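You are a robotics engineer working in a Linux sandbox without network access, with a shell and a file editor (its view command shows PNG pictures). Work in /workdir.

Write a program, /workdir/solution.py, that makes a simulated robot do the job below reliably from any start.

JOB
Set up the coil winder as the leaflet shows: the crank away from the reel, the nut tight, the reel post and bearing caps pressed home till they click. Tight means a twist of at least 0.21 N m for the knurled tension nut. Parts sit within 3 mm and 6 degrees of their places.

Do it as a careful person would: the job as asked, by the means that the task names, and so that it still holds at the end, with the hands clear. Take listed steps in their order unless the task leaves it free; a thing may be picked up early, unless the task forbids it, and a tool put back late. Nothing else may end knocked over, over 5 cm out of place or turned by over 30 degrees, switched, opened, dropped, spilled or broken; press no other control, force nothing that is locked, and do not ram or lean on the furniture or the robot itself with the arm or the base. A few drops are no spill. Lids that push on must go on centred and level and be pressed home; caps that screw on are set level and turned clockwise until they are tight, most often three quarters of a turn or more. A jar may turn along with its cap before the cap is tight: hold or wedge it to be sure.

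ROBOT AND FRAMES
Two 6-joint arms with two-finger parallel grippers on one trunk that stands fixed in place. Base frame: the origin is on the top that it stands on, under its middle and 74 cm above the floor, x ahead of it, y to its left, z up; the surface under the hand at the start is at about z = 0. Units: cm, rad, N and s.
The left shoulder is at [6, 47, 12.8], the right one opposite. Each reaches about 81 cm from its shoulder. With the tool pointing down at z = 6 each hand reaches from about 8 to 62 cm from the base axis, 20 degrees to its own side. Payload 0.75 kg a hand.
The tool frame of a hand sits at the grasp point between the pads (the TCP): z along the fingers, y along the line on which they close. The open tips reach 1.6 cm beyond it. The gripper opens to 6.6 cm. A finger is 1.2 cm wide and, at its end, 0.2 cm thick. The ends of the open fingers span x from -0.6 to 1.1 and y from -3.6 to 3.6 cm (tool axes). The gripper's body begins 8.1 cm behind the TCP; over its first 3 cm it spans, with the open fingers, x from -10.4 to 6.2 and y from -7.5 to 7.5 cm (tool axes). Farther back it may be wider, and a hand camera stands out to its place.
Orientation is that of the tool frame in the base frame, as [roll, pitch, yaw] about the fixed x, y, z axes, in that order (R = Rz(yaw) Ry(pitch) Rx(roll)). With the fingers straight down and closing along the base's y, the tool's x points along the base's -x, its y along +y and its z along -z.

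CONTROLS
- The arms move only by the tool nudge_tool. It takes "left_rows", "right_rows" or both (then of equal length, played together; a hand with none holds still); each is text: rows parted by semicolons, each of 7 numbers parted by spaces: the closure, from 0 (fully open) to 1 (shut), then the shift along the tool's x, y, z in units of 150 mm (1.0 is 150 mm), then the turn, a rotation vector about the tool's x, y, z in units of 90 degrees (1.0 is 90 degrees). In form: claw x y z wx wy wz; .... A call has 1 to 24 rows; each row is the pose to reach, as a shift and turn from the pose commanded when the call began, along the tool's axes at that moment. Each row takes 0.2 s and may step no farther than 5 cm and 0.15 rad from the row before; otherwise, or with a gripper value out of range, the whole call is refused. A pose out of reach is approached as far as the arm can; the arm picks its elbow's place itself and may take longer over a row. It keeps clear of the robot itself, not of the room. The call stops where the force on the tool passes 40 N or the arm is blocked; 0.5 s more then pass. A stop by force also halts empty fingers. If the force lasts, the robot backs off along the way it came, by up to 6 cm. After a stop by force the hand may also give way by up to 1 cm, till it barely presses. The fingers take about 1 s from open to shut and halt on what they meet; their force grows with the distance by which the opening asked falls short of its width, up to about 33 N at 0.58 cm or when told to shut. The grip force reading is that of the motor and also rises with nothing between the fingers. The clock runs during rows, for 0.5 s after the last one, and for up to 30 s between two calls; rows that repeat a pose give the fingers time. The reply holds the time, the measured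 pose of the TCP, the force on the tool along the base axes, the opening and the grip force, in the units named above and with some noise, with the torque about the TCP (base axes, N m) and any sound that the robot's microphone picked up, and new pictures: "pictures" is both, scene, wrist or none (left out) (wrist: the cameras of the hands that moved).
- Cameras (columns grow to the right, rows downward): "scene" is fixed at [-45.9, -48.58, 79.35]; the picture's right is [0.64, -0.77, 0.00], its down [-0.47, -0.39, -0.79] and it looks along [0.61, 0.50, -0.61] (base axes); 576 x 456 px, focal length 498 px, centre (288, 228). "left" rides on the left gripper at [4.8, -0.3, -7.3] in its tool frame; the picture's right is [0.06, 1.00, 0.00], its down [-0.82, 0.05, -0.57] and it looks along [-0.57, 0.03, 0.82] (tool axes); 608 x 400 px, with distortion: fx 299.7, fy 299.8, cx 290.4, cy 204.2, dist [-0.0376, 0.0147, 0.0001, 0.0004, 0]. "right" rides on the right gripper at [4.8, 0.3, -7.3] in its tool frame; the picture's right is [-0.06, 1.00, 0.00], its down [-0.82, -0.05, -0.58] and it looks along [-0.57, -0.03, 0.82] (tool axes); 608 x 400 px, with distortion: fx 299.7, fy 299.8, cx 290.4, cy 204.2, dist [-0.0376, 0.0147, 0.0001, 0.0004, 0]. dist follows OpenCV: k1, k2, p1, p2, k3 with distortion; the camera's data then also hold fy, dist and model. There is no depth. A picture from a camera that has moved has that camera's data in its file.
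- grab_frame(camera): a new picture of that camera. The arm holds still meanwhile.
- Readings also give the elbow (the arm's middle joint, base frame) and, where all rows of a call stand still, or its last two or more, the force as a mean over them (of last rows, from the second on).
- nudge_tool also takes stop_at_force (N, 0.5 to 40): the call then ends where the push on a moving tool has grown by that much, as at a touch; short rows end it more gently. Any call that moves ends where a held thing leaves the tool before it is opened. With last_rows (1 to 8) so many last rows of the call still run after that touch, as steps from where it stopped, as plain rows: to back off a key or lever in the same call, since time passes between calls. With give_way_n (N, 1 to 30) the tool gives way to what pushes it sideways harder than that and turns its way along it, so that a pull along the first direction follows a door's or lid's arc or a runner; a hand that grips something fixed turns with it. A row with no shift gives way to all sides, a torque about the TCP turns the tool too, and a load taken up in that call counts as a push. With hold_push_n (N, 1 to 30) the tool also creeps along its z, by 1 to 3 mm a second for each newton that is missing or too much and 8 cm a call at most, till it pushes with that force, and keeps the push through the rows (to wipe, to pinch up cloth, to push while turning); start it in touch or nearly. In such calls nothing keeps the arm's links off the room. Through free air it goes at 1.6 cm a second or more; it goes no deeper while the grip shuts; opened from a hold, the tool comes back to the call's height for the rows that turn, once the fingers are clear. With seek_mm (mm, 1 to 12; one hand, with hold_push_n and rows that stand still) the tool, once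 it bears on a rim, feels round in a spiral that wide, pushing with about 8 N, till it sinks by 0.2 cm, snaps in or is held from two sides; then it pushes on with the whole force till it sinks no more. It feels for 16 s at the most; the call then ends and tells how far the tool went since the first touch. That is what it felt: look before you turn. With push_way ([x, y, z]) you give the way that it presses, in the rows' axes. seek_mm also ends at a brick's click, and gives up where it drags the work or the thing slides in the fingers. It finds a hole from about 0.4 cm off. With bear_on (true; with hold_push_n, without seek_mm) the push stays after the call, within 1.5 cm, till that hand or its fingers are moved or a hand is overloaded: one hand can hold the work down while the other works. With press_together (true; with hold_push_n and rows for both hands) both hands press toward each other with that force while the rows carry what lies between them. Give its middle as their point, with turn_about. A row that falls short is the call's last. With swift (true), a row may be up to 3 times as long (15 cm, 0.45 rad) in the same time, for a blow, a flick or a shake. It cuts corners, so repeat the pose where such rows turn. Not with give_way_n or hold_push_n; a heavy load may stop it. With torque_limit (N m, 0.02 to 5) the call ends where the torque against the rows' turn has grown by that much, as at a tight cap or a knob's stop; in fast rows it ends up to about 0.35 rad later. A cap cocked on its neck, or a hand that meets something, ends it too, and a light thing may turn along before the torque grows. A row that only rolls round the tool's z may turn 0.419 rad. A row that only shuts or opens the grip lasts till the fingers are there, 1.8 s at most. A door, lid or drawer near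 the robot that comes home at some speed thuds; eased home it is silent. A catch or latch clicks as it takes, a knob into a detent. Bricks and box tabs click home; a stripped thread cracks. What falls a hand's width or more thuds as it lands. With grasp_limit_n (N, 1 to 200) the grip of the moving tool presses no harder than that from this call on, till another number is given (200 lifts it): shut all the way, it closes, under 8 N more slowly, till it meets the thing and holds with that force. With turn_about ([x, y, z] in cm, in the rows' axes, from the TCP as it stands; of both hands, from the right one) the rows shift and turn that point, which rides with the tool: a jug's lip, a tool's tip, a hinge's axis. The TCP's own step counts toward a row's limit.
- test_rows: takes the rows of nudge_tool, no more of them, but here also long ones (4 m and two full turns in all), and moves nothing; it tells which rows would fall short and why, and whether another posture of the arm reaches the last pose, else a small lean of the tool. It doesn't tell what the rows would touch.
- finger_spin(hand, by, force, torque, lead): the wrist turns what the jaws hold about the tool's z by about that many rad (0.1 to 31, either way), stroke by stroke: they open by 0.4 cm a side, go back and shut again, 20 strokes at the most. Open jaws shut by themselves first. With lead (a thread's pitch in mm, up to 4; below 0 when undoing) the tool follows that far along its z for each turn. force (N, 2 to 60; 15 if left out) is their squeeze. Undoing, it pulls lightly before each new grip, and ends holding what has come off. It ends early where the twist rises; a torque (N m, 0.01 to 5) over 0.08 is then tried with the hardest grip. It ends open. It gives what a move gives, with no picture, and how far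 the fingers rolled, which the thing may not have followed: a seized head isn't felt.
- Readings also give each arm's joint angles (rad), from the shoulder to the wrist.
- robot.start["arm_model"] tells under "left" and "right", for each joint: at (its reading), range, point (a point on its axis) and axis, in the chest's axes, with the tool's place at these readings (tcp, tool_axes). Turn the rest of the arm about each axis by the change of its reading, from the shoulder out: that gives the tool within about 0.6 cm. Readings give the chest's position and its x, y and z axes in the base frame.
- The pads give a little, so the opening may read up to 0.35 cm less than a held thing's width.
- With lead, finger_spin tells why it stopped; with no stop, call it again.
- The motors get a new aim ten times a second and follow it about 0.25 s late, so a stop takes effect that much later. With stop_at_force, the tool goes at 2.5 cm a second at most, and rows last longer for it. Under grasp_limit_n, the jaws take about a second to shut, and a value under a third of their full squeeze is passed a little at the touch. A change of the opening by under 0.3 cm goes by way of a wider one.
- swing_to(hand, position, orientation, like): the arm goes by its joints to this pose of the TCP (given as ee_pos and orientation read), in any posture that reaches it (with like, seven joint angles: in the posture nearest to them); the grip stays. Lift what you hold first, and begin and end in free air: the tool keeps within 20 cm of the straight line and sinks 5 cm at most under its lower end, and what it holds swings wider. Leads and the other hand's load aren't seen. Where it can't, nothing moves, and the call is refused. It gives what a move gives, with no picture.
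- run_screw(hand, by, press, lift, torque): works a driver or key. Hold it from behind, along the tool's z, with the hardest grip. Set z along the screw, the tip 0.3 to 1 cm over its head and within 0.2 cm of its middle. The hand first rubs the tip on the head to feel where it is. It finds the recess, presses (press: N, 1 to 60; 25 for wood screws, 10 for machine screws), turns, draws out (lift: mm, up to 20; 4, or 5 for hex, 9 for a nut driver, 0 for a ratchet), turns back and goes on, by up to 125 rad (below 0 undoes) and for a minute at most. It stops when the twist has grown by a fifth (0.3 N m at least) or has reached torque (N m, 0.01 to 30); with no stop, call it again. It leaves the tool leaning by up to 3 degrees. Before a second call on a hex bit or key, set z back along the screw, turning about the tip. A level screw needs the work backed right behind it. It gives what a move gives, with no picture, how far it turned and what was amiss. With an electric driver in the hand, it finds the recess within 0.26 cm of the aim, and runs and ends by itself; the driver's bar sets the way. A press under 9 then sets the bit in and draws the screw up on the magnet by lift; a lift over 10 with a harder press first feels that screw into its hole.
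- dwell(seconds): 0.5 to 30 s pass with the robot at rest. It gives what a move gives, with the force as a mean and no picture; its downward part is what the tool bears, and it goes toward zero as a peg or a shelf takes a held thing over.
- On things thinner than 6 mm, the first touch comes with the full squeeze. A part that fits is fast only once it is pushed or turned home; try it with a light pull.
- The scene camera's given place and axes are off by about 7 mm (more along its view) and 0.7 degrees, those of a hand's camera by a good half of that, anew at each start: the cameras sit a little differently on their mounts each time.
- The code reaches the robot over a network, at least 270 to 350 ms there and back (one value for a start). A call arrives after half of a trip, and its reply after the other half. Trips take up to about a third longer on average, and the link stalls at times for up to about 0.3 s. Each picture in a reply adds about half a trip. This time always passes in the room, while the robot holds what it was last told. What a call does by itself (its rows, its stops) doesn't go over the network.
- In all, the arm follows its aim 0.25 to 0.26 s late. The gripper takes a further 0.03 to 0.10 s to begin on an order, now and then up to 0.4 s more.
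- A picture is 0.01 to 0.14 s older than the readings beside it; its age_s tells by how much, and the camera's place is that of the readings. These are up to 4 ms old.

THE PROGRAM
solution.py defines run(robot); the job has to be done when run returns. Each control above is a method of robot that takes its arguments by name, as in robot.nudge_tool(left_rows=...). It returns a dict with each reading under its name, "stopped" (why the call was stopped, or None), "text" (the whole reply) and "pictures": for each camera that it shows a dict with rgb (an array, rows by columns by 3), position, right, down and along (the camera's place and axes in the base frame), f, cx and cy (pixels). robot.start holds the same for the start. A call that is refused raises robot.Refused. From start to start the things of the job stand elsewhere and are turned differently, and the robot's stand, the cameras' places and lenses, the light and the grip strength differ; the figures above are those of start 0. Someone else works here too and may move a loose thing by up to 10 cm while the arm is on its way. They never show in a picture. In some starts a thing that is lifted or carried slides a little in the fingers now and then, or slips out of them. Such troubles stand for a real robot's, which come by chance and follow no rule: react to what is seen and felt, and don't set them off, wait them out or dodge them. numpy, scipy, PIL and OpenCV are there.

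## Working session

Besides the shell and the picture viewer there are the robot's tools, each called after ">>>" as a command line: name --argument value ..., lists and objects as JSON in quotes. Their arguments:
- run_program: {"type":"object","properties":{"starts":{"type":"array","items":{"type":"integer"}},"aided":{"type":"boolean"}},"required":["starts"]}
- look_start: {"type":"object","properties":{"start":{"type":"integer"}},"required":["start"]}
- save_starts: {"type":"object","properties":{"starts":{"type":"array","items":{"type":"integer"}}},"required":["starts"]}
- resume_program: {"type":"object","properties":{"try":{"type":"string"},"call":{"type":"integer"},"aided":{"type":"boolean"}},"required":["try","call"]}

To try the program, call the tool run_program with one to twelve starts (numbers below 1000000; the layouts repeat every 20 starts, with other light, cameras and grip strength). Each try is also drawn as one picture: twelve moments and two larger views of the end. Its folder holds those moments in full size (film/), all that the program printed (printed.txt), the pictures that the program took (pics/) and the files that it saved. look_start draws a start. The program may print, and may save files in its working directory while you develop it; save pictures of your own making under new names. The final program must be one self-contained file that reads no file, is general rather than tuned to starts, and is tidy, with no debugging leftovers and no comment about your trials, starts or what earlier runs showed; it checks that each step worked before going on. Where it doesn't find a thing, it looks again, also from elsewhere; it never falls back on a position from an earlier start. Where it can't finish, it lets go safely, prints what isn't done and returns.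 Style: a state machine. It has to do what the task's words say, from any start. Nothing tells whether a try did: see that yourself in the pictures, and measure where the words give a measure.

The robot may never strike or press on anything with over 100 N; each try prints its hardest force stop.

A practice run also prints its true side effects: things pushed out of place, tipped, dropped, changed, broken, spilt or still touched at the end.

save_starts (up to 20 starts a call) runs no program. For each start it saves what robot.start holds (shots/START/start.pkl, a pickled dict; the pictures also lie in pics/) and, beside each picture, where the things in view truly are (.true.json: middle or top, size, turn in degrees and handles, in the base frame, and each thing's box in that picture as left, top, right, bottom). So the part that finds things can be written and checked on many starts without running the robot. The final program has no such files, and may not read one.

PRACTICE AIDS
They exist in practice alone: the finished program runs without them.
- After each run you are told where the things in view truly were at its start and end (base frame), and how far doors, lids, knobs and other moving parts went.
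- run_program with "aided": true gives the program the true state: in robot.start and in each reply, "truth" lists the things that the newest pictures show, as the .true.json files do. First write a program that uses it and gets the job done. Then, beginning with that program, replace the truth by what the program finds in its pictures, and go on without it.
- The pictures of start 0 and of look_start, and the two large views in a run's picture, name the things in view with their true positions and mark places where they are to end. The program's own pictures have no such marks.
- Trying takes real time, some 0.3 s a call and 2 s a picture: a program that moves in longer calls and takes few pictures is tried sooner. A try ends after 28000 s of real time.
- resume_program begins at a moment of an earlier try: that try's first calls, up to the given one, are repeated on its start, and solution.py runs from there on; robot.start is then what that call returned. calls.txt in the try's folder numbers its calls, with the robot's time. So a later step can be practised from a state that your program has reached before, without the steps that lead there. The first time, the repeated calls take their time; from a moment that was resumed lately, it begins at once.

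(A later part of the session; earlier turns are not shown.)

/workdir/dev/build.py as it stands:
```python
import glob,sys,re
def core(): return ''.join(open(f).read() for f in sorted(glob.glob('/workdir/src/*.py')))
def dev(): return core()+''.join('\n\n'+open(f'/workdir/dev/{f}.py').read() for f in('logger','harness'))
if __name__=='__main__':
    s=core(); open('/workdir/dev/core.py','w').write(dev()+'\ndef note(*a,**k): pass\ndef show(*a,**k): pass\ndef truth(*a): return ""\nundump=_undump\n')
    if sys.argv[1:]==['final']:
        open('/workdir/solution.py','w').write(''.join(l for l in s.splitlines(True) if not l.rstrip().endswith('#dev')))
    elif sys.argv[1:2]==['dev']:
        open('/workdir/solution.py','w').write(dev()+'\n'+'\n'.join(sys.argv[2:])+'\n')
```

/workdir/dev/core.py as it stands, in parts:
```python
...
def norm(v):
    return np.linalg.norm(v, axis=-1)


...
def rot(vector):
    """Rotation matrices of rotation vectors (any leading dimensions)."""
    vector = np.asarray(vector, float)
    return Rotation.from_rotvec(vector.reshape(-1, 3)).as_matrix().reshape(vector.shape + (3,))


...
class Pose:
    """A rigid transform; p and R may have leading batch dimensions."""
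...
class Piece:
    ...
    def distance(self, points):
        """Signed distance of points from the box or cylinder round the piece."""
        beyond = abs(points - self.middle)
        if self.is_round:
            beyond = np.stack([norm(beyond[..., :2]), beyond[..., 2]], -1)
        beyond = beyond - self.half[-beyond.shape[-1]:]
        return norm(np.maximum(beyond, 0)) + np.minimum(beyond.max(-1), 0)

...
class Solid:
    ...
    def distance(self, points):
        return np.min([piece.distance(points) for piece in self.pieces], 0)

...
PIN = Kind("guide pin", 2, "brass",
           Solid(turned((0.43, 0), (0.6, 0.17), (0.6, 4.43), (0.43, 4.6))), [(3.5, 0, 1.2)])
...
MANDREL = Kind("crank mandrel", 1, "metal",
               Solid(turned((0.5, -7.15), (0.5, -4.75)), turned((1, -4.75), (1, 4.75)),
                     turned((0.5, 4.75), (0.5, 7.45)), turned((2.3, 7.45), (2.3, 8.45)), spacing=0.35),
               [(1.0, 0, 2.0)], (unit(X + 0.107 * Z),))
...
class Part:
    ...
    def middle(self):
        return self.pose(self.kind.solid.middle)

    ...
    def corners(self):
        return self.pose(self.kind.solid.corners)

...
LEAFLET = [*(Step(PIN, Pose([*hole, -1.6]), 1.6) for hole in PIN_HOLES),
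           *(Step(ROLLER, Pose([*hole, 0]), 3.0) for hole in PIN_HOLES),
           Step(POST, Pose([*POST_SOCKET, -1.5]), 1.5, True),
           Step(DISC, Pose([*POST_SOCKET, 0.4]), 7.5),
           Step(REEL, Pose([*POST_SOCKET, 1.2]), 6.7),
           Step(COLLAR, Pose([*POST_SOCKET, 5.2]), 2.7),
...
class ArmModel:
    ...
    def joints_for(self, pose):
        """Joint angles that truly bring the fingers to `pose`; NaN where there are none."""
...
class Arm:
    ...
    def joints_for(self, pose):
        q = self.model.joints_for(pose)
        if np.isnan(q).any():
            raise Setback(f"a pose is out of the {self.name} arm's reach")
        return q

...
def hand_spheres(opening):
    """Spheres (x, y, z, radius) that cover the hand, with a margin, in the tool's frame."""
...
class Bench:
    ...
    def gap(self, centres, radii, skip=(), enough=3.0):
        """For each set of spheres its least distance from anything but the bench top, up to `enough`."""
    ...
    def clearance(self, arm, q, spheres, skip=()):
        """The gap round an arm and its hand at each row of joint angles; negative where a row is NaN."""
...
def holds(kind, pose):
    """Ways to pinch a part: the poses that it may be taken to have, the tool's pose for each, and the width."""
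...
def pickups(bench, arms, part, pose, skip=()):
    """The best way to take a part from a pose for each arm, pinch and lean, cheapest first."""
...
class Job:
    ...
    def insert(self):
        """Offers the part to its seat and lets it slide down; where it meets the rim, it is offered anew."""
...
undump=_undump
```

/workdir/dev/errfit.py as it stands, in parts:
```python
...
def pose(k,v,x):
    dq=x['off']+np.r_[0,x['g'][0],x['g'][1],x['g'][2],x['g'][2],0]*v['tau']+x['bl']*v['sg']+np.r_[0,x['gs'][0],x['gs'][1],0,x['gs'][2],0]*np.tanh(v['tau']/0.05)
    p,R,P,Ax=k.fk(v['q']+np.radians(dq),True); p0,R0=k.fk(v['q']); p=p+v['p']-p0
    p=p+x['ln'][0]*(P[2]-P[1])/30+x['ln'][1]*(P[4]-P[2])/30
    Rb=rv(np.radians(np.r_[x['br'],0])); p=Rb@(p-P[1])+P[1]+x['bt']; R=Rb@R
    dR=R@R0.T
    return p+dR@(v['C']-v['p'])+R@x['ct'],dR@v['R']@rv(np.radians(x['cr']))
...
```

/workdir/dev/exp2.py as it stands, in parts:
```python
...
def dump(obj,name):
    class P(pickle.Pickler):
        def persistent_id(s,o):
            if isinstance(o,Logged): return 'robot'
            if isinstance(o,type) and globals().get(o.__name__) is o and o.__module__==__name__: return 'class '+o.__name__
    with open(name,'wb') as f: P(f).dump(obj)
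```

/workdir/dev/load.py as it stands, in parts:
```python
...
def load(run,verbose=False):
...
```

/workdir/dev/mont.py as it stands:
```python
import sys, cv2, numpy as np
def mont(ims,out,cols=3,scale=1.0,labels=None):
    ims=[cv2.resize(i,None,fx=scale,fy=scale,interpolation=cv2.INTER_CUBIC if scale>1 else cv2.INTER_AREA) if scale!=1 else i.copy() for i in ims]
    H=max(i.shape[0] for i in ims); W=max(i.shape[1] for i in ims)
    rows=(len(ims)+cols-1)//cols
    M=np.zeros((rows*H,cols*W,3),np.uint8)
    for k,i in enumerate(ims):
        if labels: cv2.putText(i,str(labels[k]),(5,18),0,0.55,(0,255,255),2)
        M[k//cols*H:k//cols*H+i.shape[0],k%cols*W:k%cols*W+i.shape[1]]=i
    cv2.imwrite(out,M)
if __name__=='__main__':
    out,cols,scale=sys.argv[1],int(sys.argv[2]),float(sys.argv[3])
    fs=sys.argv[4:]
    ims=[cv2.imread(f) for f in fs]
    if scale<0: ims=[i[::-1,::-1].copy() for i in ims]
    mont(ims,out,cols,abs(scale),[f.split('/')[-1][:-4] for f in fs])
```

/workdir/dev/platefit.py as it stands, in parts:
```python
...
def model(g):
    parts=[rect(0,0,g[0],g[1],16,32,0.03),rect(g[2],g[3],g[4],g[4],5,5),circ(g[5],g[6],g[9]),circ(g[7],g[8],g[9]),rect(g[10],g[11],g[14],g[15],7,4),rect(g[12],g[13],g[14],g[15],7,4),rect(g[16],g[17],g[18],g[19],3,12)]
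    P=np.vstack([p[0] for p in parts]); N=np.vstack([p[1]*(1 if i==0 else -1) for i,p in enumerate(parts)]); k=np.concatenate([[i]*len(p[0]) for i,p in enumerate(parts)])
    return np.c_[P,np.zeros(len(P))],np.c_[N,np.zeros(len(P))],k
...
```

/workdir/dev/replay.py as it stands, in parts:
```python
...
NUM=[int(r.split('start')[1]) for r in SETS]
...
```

```bash
cd /workdir; a=$(grep " lose " runs/028_start63/notes.txt | head -1 | cut -d' ' -f1); ./n 028_start63 $((a-8)) $((a+60)) "held\|plate\|has [wcbk][ire][naa]\|has knu" | head -40; echo; a=$(grep " lose " runs/028_start73/notes.txt | head -1 | cut -d' ' -f1); ./n 028_start73 $((a-8)) $((a+160)) "held\|plate\|has [wcbkr]\|has guide r" | head -40; ls runs/028_start63/film
```

```text
307 564s check 0.86 192 [0.27 -0.23 -0.32 0.22 0.01 -0.15] T[-1.17 -2.1 0.] y126.0 t0
310 574s asked left True [7.13 29.3 1.8] 17.74 [0. 0. -1.] [0.86 0.51 0.] 4.80 4.82
310 574s == plan blue collar left 2.28 3.20 4.80 lean 0.00 0.00 True [28.92 8.81 7.6]
312 575s asked left True [7.34 30.22 4.09] 16.84 [0. 0. -1.] [0.86 0.51 0.] 6.60 6.58
313 579s look 0.00 82 [1.94 -2.93 0. -0. 0. 0.] T[10.69 91.7 0.02] y99.0 t0
313 579s lose blue collar [6.94 29.62 0.6]
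315 582s asked left True [8.22 26.11 11.74] 21.01 [0. 0. -1.] [-0.87 -0.5 0.] 6.60 6.58
316 582s asked left True [4.53 26.76 11.74] 20.30 [0. 0. -1.] [-0.87 0.5 0.] 6.60 6.58
317 582s asked left True [10.33 28.04 11.74] 19.45 [0. 0. -1.] [-0.26 -0.97 0.] 6.60 6.58
324 611s asked left True [12.07 23.57 20.81] 24.21 [0. 0. -1.] [-0.71 -0.71 0.] 6.60 6.58
325 611s asked left True [0.88 24.49 20.81] 23.09 [0. 0. -1.] [-0.71 0.71 0.] 6.60 6.58
326 611s asked left True [14.85 28.97 20.81] 20.09 [0. 0. -1.] [-0. -1. 0.] 6.60 6.58

77 210s look 0.91 85 [-0.31 0.02 0. 0. -0. -0.2] T[-11.13 5.67 -0.] y-86.0 t90
84 220s between 0.00 68 [0.73 0.72 0. -0. 0. -1.66] T[79.87 -33.33 -0.] y-110.0 t90
85 222s lose guide pin [44.71 29.83 0.6]
89 239s has guide pin 0.85 [53.68 25.8 0.6] 90.00 T[-9.79 6.97 0.] y-110.0 t90
89 239s lose guide pin [53.68 25.8 0.6]
92 253s has guide pin 0.74 [53.7 25.82 0.6] 90.00 T[-10.01 6.8 -0.01] y-110.0 t90
92 253s lose guide pin [53.7 25.82 0.6]
94 261s has guide pin 0.74 [53.69 25.85 0.6] 90.00 T[-9.95 6.53 -0.] y-110.0 t90
94 261s lose guide pin [53.69 25.85 0.6]
96 268s has guide pin 0.66 [53.68 25.82 0.6] 90.00 T[-9.84 6.77 -0.01] y-110.0 t90
96 268s lose guide pin [53.68 25.82 0.6]
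98 276s has guide pin 0.63 [53.7 25.85 0.6] 90.00 T[-10.05 6.51 -0.01] y-110.0 t90
98 276s lose guide pin [53.7 25.85 0.6]
00_0s.png
01_49s.png
02_147s.png
03_247s.png
04_384s.png
05_589s.png
06_898s.png
07_1111s.png
08_1370s.png
09_1689s.png
10_2319s.png
11_2624s.png
```

View /workdir/runs/028_start63/film.png

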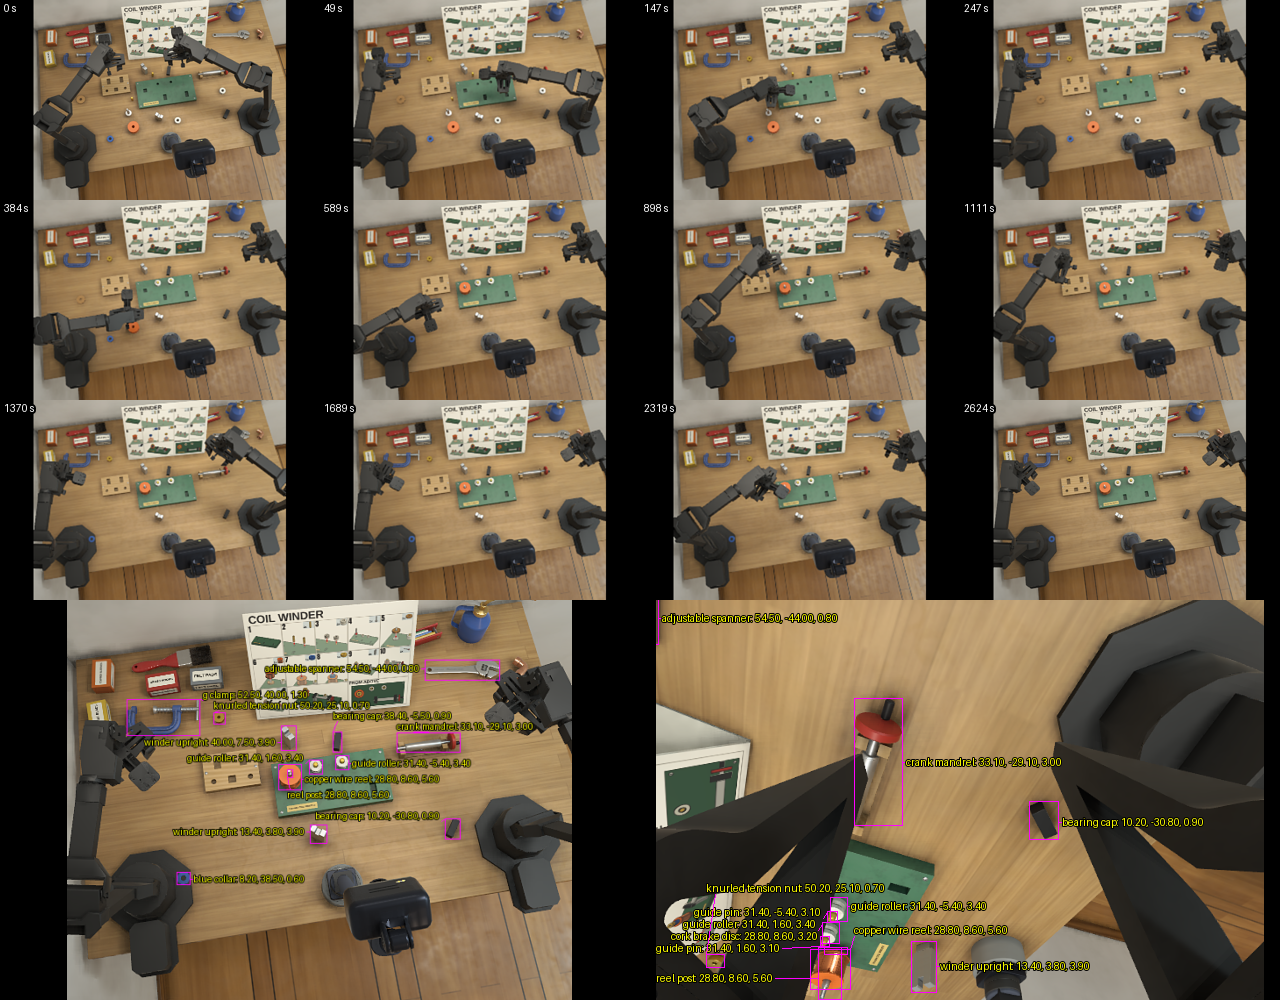

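View /workdir/runs/028_start73/film.png

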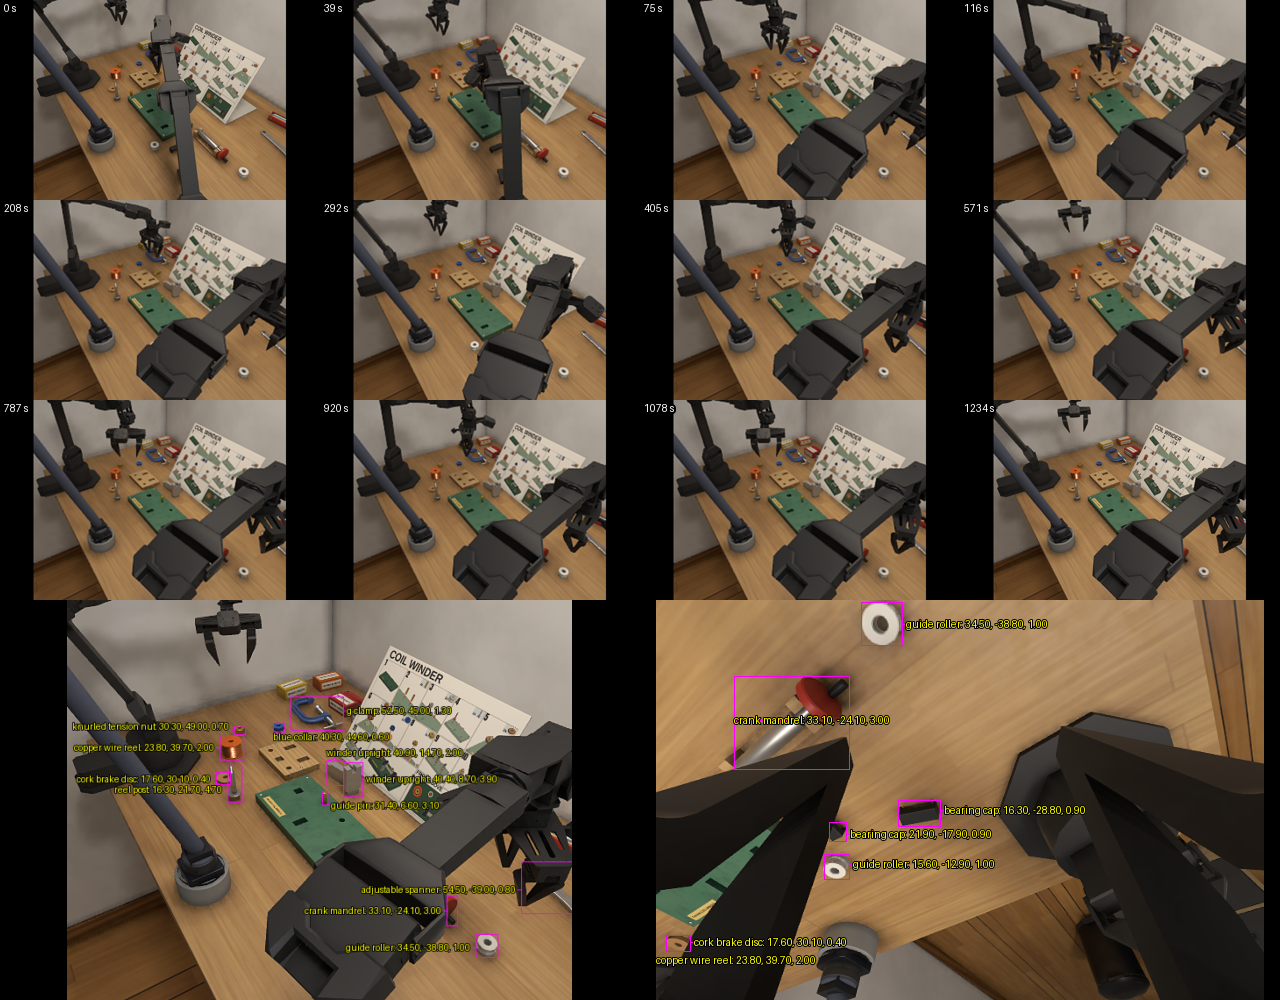

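```bash
cd /workdir && cat dev/lg.py; ls runs/028_start73/ck | sed -n 8,20p | tr '\n' ' '; cat > /tmp/t.py <<'E'
import sys; sys.path.insert(0,'/workdir/dev')
from lg import *
j=core.undump(glob.glob('/workdir/runs/028_start73/ck/0089*choose*')[0],None); b=j.bench
p=[p for p in b.parts if p.kind is PIN and not p.fitted][0]
print(p.middle,p.pose.R[:,2],b.clutter.distance(p.corners).min())
top=(b.clutter.field<=0).sum(-1)*0.5
np.set_printoptions(linewidth=250)
print(top[56:86:2,184:220:2].astype(int)[::-1,::-1])
arm=[a for a in j.arms if a.name=='left'][0]; arm.shunned=[]
for s,t,w in holds(PIN,p.pose):
    for lift in (0,):
        q=arm.model.joints_for(t); ok=~np.isnan(q[:,0])
        g=b.clearance(arm,q,hand_spheres(1.9),[p]); st=norm(t.p+4*Z-20*t.R[...,2]-arm.model.shoulder)
        for k in np.flatnonzero(st<62): print(t.R[k,:,2].round(2),t.R[k,:,0].round(2),ok[k],g[k].round(2),st[k].round(1),q[k].round(2))
E
./py /tmp/t.py
```

```text
import sys; sys.path.insert(0,'/workdir/dev')
import pickle, glob, json, re, os
from core import *
from mont import mont
np.set_printoptions(precision=3,suppress=True,linewidth=200)
def rdir(run): return glob.glob(f'/workdir/runs/{run}')[0]
def readlog(run,pics=False):
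    d=rdir(run); L=[]; f=open(d+'/log2.pkl','rb')
    while True:
        try: L.append(pickle.load(f))
        except Exception: break
    if pics:
        F={h:sorted(glob.glob(f'{d}/pics/*_{h}.png'),key=lambda s:int(os.path.basename(s).split('_')[0])) for h in('left','right','scene')}
        for n,k,r in L:
            for h,p in r['pictures'].items():
                if F[h]: p['file']=F[h].pop(0); p['rgb']=cv2.imread(p['file'])[...,::-1]
    return L
import core
class NS:
    def __init__(s,**k): s.__dict__.update(k)
def crop(v,c,size,out=300,draw=None):
    px=v.project(np.array(c,float)); s=out/(size*300/v.local(np.array(c,float))[2]); A=np.array([[-s,0,out/2+s*px[0]],[0,-s,out/2+s*px[1]]])
    im=cv2.warpAffine(np.ascontiguousarray(v.image[...,::-1]),A,(out,out),flags=cv2.INTER_CUBIC)
    for pts,col in draw or []:
        if len(pts):
            for p in v.project(pts)@A[:,:2].T+A[:,2]: cv2.circle(im,(int(p[0]*8),int(p[1]*8)),5,col,-1,cv2.LINE_AA,3)
    return im
def ck(run,name):
    f=sorted(glob.glob(f'/workdir/runs/{run}/ck/*{name}*.pkl'))[0]; return core.undump(f,None)
def cpic(b,extra=()):
    h=(b.clutter.field<0).sum(-1)*.5; im=cv2.applyColorMap((h*8).clip(0,255).astype(np.uint8),cv2.COLORMAP_JET); im[h==0]=255; im=cv2.resize(im,None,fx=3,fy=3,interpolation=cv2.INTER_NEAREST)
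    im=np.vstack([np.full((150,im.shape[1],3),245,np.uint8),im]); o=np.array(Clutter.AREA[0])-[25,0]
    for pc,P in b.obstacles(()): cv2.polylines(im,[cv2.convexHull((((P(pc.corners)[:,:2]-o)*6+1)[:,::-1]).astype(np.int32))],True,(0,0,0))
    return np.ascontiguousarray(im[::-1,::-1])
def shown(run,job,n,tag=''):
    f=open(rdir(run)+'/shown.pkl','rb'); out=[]
    while True:
        try: d=pickle.load(f)
        except Exception: return out
        if (n is None or d['n']==n) and tag in d['tag']:
            v=View([a for a in job.arms if a.name==d['arm']][0],np.zeros((400,608,3),np.uint8),d['q'],d['opening']); v.image=cv2.imdecode(d['png'],1); v.d=d; v.poses=[Pose(*p) for p in d['poses']]; out.append(v)
0075_advance.pkl 0075_choose.pkl 0075_look.pkl 0077_pick.pkl 0085_choose.pkl 0085_search.pkl 0089_choose.pkl 0089_search.pkl 0092_choose.pkl 0092_search.pkl 0094_choose.pkl 0094_search.pkl 0096_choose.pkl Traceback (most recent call last):
  File "/tmp/t.py", line 4, in <module>
    p=[p for p in b.parts if p.kind is PIN and not p.fitted][0]
      ~~~~~~~~~~~~~~~~~~~~~~~~~~~~~~~~~~~~~~~~~~~~~~~~~~~~~~^^^
IndexError: list index out of range
```

```bash
cd /workdir && sed -i 's/^p=.*/p=b.phantoms[-1]/' /tmp/t.py && ./py /tmp/t.py; ls runs/028_start73/pics | sed -n 52,62p | tr '\n' ' '; d=runs/028_start73/pics; python3 dev/mont.py v/m.jpg 2 1 $(ls $d/*.png | sed -n 50,53p)
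```

```text
[53.679 25.803  0.6  ] [ 0.94  -0.341 -0.   ] 1.2635784
[[ 0  0  0 32 32  7  7  7  0  0  0  0 25 25 25 25 25 25]
 [ 0  0  0  0  0  0  0  0  0  0  0  0 23 23 23 23 23 23]
 [ 0  0  0  0  0  0  0  0  0  0  0  0 21 21 21 21 21 21]
 [ 0  0  0  0  0  0  0  0  0  0  0  0 19 19 19 19 19 19]
 [ 0  0  0  0  0  0  0  0  0  0  0  0 17 17 17 17 17 17]
 [ 0  0  0  0  0  0  0  0  0  0  0  0 16 16 16 16 16 16]
 [ 0  0  0  0  0  0  0  0  0  0  0  0 14 14 14 14 14 14]
 [ 0  0  0  0  0  0  0  0  0  0  0  0 12 12 12 12 12 12]
 [ 0  0  0  0  0  0  0  0  0  0  0  0 10 10 10 10 10 10]
 [ 0  0  0  0  0  0  0  0  0  0  0  0  8  8  8  8  8  8]
 [ 0  0  0  0  0  0  0  0  0  0  0  0  6  6  6  6  6  6]
 [ 0  0  0  0  0  0  0  0  0  0  0  0  4  4  4  4  4  4]
 [ 0  0  0  0  0  0  0  0  0  0  0  0  3  3  3  3  3  3]
 [ 0  0  0  0  0  0  0  0  0  0  0  0  1  1  1  1  1  1]
 [ 0  0  0  0  0  0  0  0  0  0  0  0  0  0  0  0  0  0]]
[ 0.77 -0.28 -0.57] [-0.54  0.2  -0.82] False -9.0 34.4 [nan nan nan nan nan nan]
[ 0.77 -0.28 -0.57] [ 0.54 -0.2   0.82] False -9.0 33.9 [nan nan nan nan nan nan]
[ 0.66 -0.24 -0.71] [-0.66  0.24 -0.71] False -9.0 37.2 [nan nan nan nan nan nan]
[-0.  0. -1.] [ 0.94 -0.34 -0.  ] False -9.0 54.6 [nan nan nan nan nan nan]
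[-0.  0. -1.] [-0.94  0.34  0.  ] True -3.45 53.0 [ 0.42  0.67  1.27 -0.04  1.26  0.08]
[ 0.16 -0.06 -0.98] [ 0.93 -0.34  0.17] False -9.0 51.0 [nan nan nan nan nan nan]
[-0.16  0.06 -0.98] [-0.93  0.34  0.17] True -3.45 56.5 [ 0.42  0.82  1.01 -0.03  1.55  0.07]
[-0.16  0.06 -0.98] [ 0.93 -0.34 -0.17] False -9.0 58.1 [nan nan nan nan nan nan]
[ 0.16 -0.06 -0.98] [-0.93  0.34 -0.17] True -3.45 49.4 [ 0.43  0.56  1.48 -0.06  0.99  0.1 ]
[ 0.32 -0.12 -0.94] [ 0.88 -0.32  0.34] False -9.0 47.4 [nan nan nan nan nan nan]
[-0.32  0.12 -0.94] [-0.88  0.32  0.34] True -4.41 59.7 [ 0.41  1.02  0.66 -0.02  1.88  0.07]
[-0.32  0.12 -0.94] [ 0.88 -0.32 -0.34] False -9.0 61.4 [nan nan nan nan nan nan]
[ 0.32 -0.12 -0.94] [-0.88  0.32 -0.34] True -2.96 45.8 [ 0.43  0.47  1.67 -0.09  0.72  0.13]
[ 0.54 -0.2  -0.82] [ 0.77 -0.28  0.57] True -0.77 42.1 [ 0.44  0.44  1.83 -0.22  0.32 -2.88]
[ 0.54 -0.2  -0.82] [-0.77  0.28 -0.57] True -0.18 40.5 [ 0.44  0.39  1.91 -0.28  0.3   0.32]
[ 0.66 -0.24 -0.71] [ 0.66 -0.24  0.71] False -9.0 38.9 [nan nan nan nan nan nan]
[ 0.77 -0.28 -0.57] [-0.54  0.2  -0.82] False -9.0 36.8 [nan nan nan nan nan nan]
[ 0.77 -0.28 -0.57] [ 0.54 -0.2   0.82] False -9.0 36.3 [nan nan nan nan nan nan]
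[ 0.66 -0.24 -0.71] [-0.66  0.24 -0.71] True -0.68 39.5 [ 0.45  0.43  1.94 -1.77  0.13  1.8 ]
[-0.  0. -1.] [-0.94  0.34  0.  ] True -3.45 55.3 [ 0.42  0.76  1.1  -0.04  1.34  0.08]
[-0.  0. -1.] [ 0.94 -0.34 -0.  ] False -9.0 52.3 [nan nan nan nan nan nan]
[-0.16  0.06 -0.98] [-0.93  0.34  0.17] True -3.85 58.8 [ 0.41  0.94  0.78 -0.03  1.66  0.07]
[ 0.16 -0.06 -0.98] [ 0.93 -0.34  0.17] False -9.0 48.7 [nan nan nan nan nan nan]
[ 0.16 -0.06 -0.98] [-0.93  0.34 -0.17] True -3.45 51.7 [ 0.42  0.63  1.34 -0.06  1.05  0.09]
[-0.16  0.06 -0.98] [ 0.93 -0.34 -0.17] False -9.0 55.8 [nan nan nan nan nan nan]
[ 0.32 -0.12 -0.94] [ 0.88 -0.32  0.34] False -9.0 45.0 [nan nan nan nan nan nan]
[ 0.32 -0.12 -0.94] [-0.88  0.32 -0.34] True -3.45 48.1 [ 0.43  0.54  1.55 -0.08  0.77  0.12]
[-0.32  0.12 -0.94] [ 0.88 -0.32 -0.34] False -9.0 59.0 [nan nan nan nan nan nan]
[ 0.54 -0.2  -0.82] [ 0.77 -0.28  0.57] True 0.04 39.8 [ 0.44  0.38  1.94 -0.28  0.28 -2.82]
[ 0.54 -0.2  -0.82] [-0.77  0.28 -0.57] True -1.41 42.8 [ 0.44  0.45  1.8  -0.23  0.35  0.26]
[ 0.66 -0.24 -0.71] [ 0.66 -0.24  0.71] False -9.0 36.6 [nan nan nan nan nan nan]
037_left.png 038_left.json 038_left.png 040_left.json 040_left.png 041_left.json 041_left.png 042_left.json 042_left.png 044_left.json 044_left.png 
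```

View /workdir/v/m.jpg

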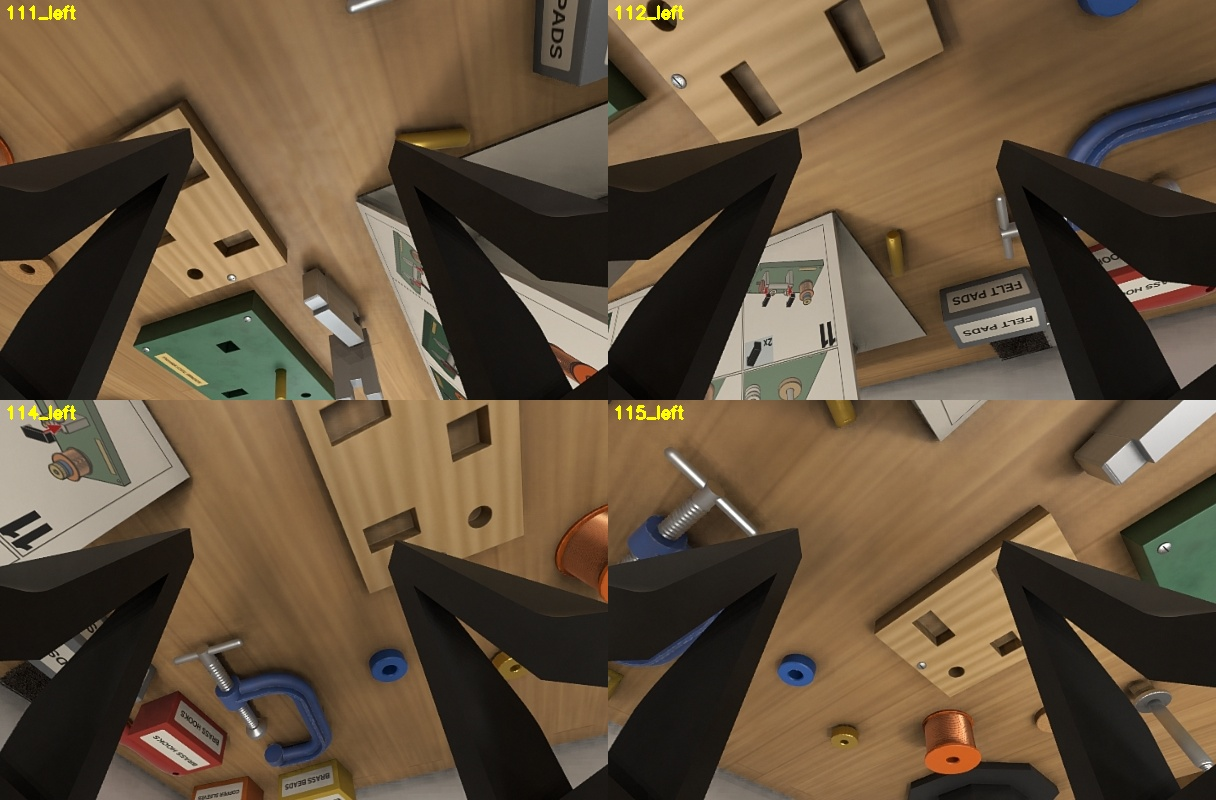

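```bash
cd /workdir && for f in runs/0[12]*/notes.txt; do awk -v f=$f '/== plan/{k=$5" "$6} /( look | between ).* T\[/{s=$0; sub(/.* T\[/," ",s); gsub(/\]/," ",s); split(s,a," "); d=sqrt(a[1]^2+a[2]^2); if (d>18 && k!~/mandrel/) print f,$1,$3,k,int(a[1]),int(a[2]),int(d)}' $f; done | sed 's/runs.//; s/.notes.txt//' | tr '\n' ';'; echo; ls -d runs/0[12]*/notes.txt | wc -l; cat dev/replay.py dev/tfind.py
```

```text
023_start15 182 look cork brake 51 30 60;023_start4 222 look reel post -7 -30 31;024_start0 278 between copper wire -11 -65 66;024_start15 102 look guide roller -11 -51 52;024_start2 227 look guide roller 24 76 79;024_start4 338 look knurled tension -47 54 72;024_start6 113 look guide roller 36 47 59;027_start29 263 look cork brake 53 2 53;027_start35 114 look guide roller -14 -89 90;027_start5 317 look blue collar 11 80 81;027_start8 115 look guide roller 27 54 60;028_start60 108 look guide roller 76 -51 91;028_start63 313 look blue collar 10 91 92;028_start73 84 between guide pin 79 -33 86;028_start78 220 look guide pin 2 56 56;
73
from lg import *
class Fake:
    Refused=RuntimeError
    def __init__(s,run):
        d=rdir(run); s.L=readlog(run)[:44]; s.i=0
        F={h:sorted(glob.glob(f'{d}/pics/*_{h}.png'),key=lambda s:int(os.path.basename(s).split('_')[0])) for h in('left','right','scene')}
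        for n,k,r in s.L:
            for h,p in r['pictures'].items(): p['rgb']=cv2.imread(F[h].pop(0))[...,::-1]
        s.start=s.L[0][2]; s.T=list({(t['name'],*t['centre']):t for l in s.L for t in l[2].get('truth',[])}.values())
    def nudge_tool(s,**k): s.i+=1; return s.L[s.i][2]
    swing_to=nudge_tool
SETS=[f'019_start{s}' for s in(0,1,2,3,5,7,10,13,17,19)]+[f'021_start{s}' for s in(44,46,48,49,51,52,54,55,56,58,42,53)]
NUM=[int(r.split('start')[1]) for r in SETS]
def ds(n):
    d=pickle.load(open(f'/tmp/ds{n}.pkl','rb'))
    for v in d['V']: v.update()
    return d
if __name__=='__main__':
  for run in SETS[int(sys.argv[1])::2]:
    r=Fake(run); V=[]; look=Arm.look
    def lk(a): V.append(look(a)); return V[-1]
    Arm.look=lk; Crew.look_for_parts=lambda *a:None; core.Clutter=lambda *a:None; core.route=lambda b,a,q,*k:q
    def send(a,aims,picture=False,**o):
        while True:
            a.read(a.robot.nudge_tool())
            if a.reply['pictures']: break
    Arm.send=send
    Crew.park=lambda *a,**k:None; j=Job(r); j.calibrate(); Arm.look=look
    for a in j.arms: a.robot=None; a.reply=None
    pickle.dump(dict(crew=j.crew,V=V,T=r.T),open(f"/tmp/ds{run.split('start')[1]}.pkl",'wb')); print(run,len(V),j.bench.pose.p,flush=True)
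from replay import *
a=sys.argv[1:]; 
for s in NUM[int(a[0][1:])::2] if a[0][0]=='h' else map(int,a):
    d=ds(s); c=d['crew']; b=c.bench; t0=time.time(); V=d['V']
    if os.environ.get('SURVEY'): V=V[:12]+V[20:32]
    b.clutter=Clutter(); c.overview=[]; b.phantoms=[]; c.look_for_parts(V,BENCH_AREA); o=''; t1=time.time(); b.clutter.carve(b,V)
    core._dump(c,f'/tmp/A{s}.pkl')
    for p in sorted(b.parts,key=lambda p:KINDS.index(p.kind)):
        t=min(d['T'],key=lambda t:norm(p.middle-t['centre'])); e=norm(p.middle-t['centre']); ok=t['name']==p.kind.name and e<2.2 and (p.kind is MANDREL or abs(p.pose.tilt/DEG-t['tilt'])<5)
        if not ok or p.likeness<0.72: o+=f" {p.kind.name[-4:]} {p.likeness:.2f}"+('' if ok else f" WRONG[{t['name'][-6:]} {e:.1f} t{p.pose.tilt/DEG:.0f} {p.middle.round()}]")
    print(s,round(t1-t0),round(time.time()-t1),o,[k.name for k in b.missing()],flush=True)
```

```bash
cd /workdir && cat > dev/tmove.py <<'E'
from replay import *
h=int(sys.argv[1]); N=int(sys.argv[2]); out=[]
for s in NUM[:20][h::2]:
    rng=np.random.default_rng(s); c=core.undump(f'/tmp/A{s}.pkl',None); b=c.bench; arms=c.arms; b.phantoms=[]
    for x in arms: x.shunned=[]; x.goal=x.joints_for(x.parking)
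    for i,st in enumerate(LEAFLET):
        p=[p for p in b.parts if p.kind is st.kind and not p.fitted][0]; home=p.pose; n=0
        for _ in range(100 if st.kind is not MANDREL else 0):
            a=rng.uniform(0,7); m=home(p.kind.solid.middle)*[1,1,0]; p.pose=Pose(m+rng.uniform(5,10)*np.array([math.cos(a),math.sin(a),0]),rot(rng.uniform(-.5,.5)*Z))@Pose(-m)@home
            keep=b.others; b.others=[]; g=b.gap(p.corners[None]+.01*Z,np.zeros(len(p.corners)),[p])[0]; b.others=keep
            if g<0.8 or b.clutter.distance(p.corners).min()<0.5 or p.middle[0]<-5: continue
            mv=pickups(b,arms,p,p.pose); cost=mv[0].cost if mv else np.inf
            out.append((s,i,b.parts.index(p),p.pose.p,p.pose.R,p.middle,cost)); n+=1
            if n>=N: break
        p.pose=b.pose@st.seat; p.fitted=True
pickle.dump(out,open(f'/tmp/mv{h}.pkl','wb'))
E
python3 dev/build.py; (timeout 570 ./py dev/tmove.py 0 6 &) ; time timeout 570 ./py dev/tmove.py 1 6; sleep 5; cat > /tmp/t.py <<'E'
import sys; sys.path.insert(0,'/workdir/dev')
from lg import *
o=sum([pickle.load(open(f'/tmp/mv{h}.pkl','rb')) for h in(0,1)],[]); print(len(o))
import collections; C=collections.defaultdict(list)
for s,i,k,p,R,m,c in o:
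    r=min(norm(m[:2]-[6,47]),norm(m[:2]-[6,-47]))
    if c>4 : C[('foot' if r<16 else 'mast' if norm(m[:2])<12 else 'far' if m[0]>42 else 'other',c==np.inf)].append(f"{LEAFLET[i].kind.name[-4:]}{m[:2].round().astype(int)}"+(f"r{r:.1f}" if r<16 else ''))
for k,v in sorted(C.items()): print(k,len(v),' '.join(v[:40]) if k[1] else '')
E
./py /tmp/t.py
```

```text
real	9m30.034s
user	8m59.918s
sys	0m0.150s
Traceback (most recent call last):
  File "/tmp/t.py", line 3, in <module>
    o=sum([pickle.load(open(f'/tmp/mv{h}.pkl','rb')) for h in(0,1)],[]); print(len(o))
                       ~~~~^^^^^^^^^^^^^^^^^^^^^^^^
FileNotFoundError: [Errno 2] No such file or directory: '/tmp/mv0.pkl'
```

```bash
cd /workdir && python3 - <<'E'
import sys; sys.path.insert(0,'dev'); from sub import *
sub('dev/tmove.py',("            mv=pickups(b,arms,p,p.pose); cost=mv[0].cost if mv else np.inf\n","""            m=p.middle; r=min(norm(m[:2]-[6,47]),norm(m[:2]-[6,-47])); cost=0
            if r<19 or norm(m[:2])<13 or m[0]>43 or r>52 or g<1.2:
                mv=pickups(b,[a for a in arms if norm((a.model.shoulder-m)[:2])<72],p,p.pose); cost=mv[0].cost if mv else np.inf
"""))
E
(./py dev/tmove.py 0 6 & ./py dev/tmove.py 1 6; wait); ./py /tmp/t.py
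```

```text
1548
('far', np.False_) 1 
('far', True) 2 ight[52 41] ight[47 47]
('foot', np.False_) 3 
('foot', True) 36 llar[ 9 39]r8.8 llar[ 5 43]r3.8 llar[ 9 39]r8.3  pin[ 6 42]r4.7  pin[14 44]r8.1  pin[11 40]r8.1 disc[11 40]r8.5 disc[ 9 40]r7.6  cap[ 14 -39]r11.4 ller[ 16 -47]r9.6 reel[ 8 42]r5.3 llar[14 41]r9.4 llar[15 45]r9.2  cap[ 15 -53]r11.2  nut[12 48]r6.3  nut[13 44]r7.2  pin[12 47]r6.3 ller[ 15 -47]r9.4 post[14 44]r8.5  nut[10 37]r10.8  nut[ 8 36]r11.4  cap[ 16 -42]r11.0 llar[ 8 39]r8.3  cap[  6 -38]r9.3  nut[16 45]r9.7  nut[15 42]r10.5 llar[13 40]r9.9  pin[ 1 41]r7.7  pin[15 43]r9.4  pin[ 0 41]r8.4 llar[14 42]r9.2 llar[15 48]r9.4 llar[15 48]r8.7 llar[14 47]r8.1  pin[ 6 39]r8.0 ight[12 47]r6.2
('mast', np.False_) 1 
('mast', True) 14 reel[2 5]  pin[ 1 -6] disc[ 2 -4]  cap[ 2 -7] ller[ 3 -2] disc[ 2 -3]  cap[ 5 -1]  cap[6 1]  cap[0 3]  cap[8 0] ller[1 1] ller[0 0] ller[3 1] ight[4 2]
('other', np.False_) 2 
('other', True) 1 post[41  3]
```

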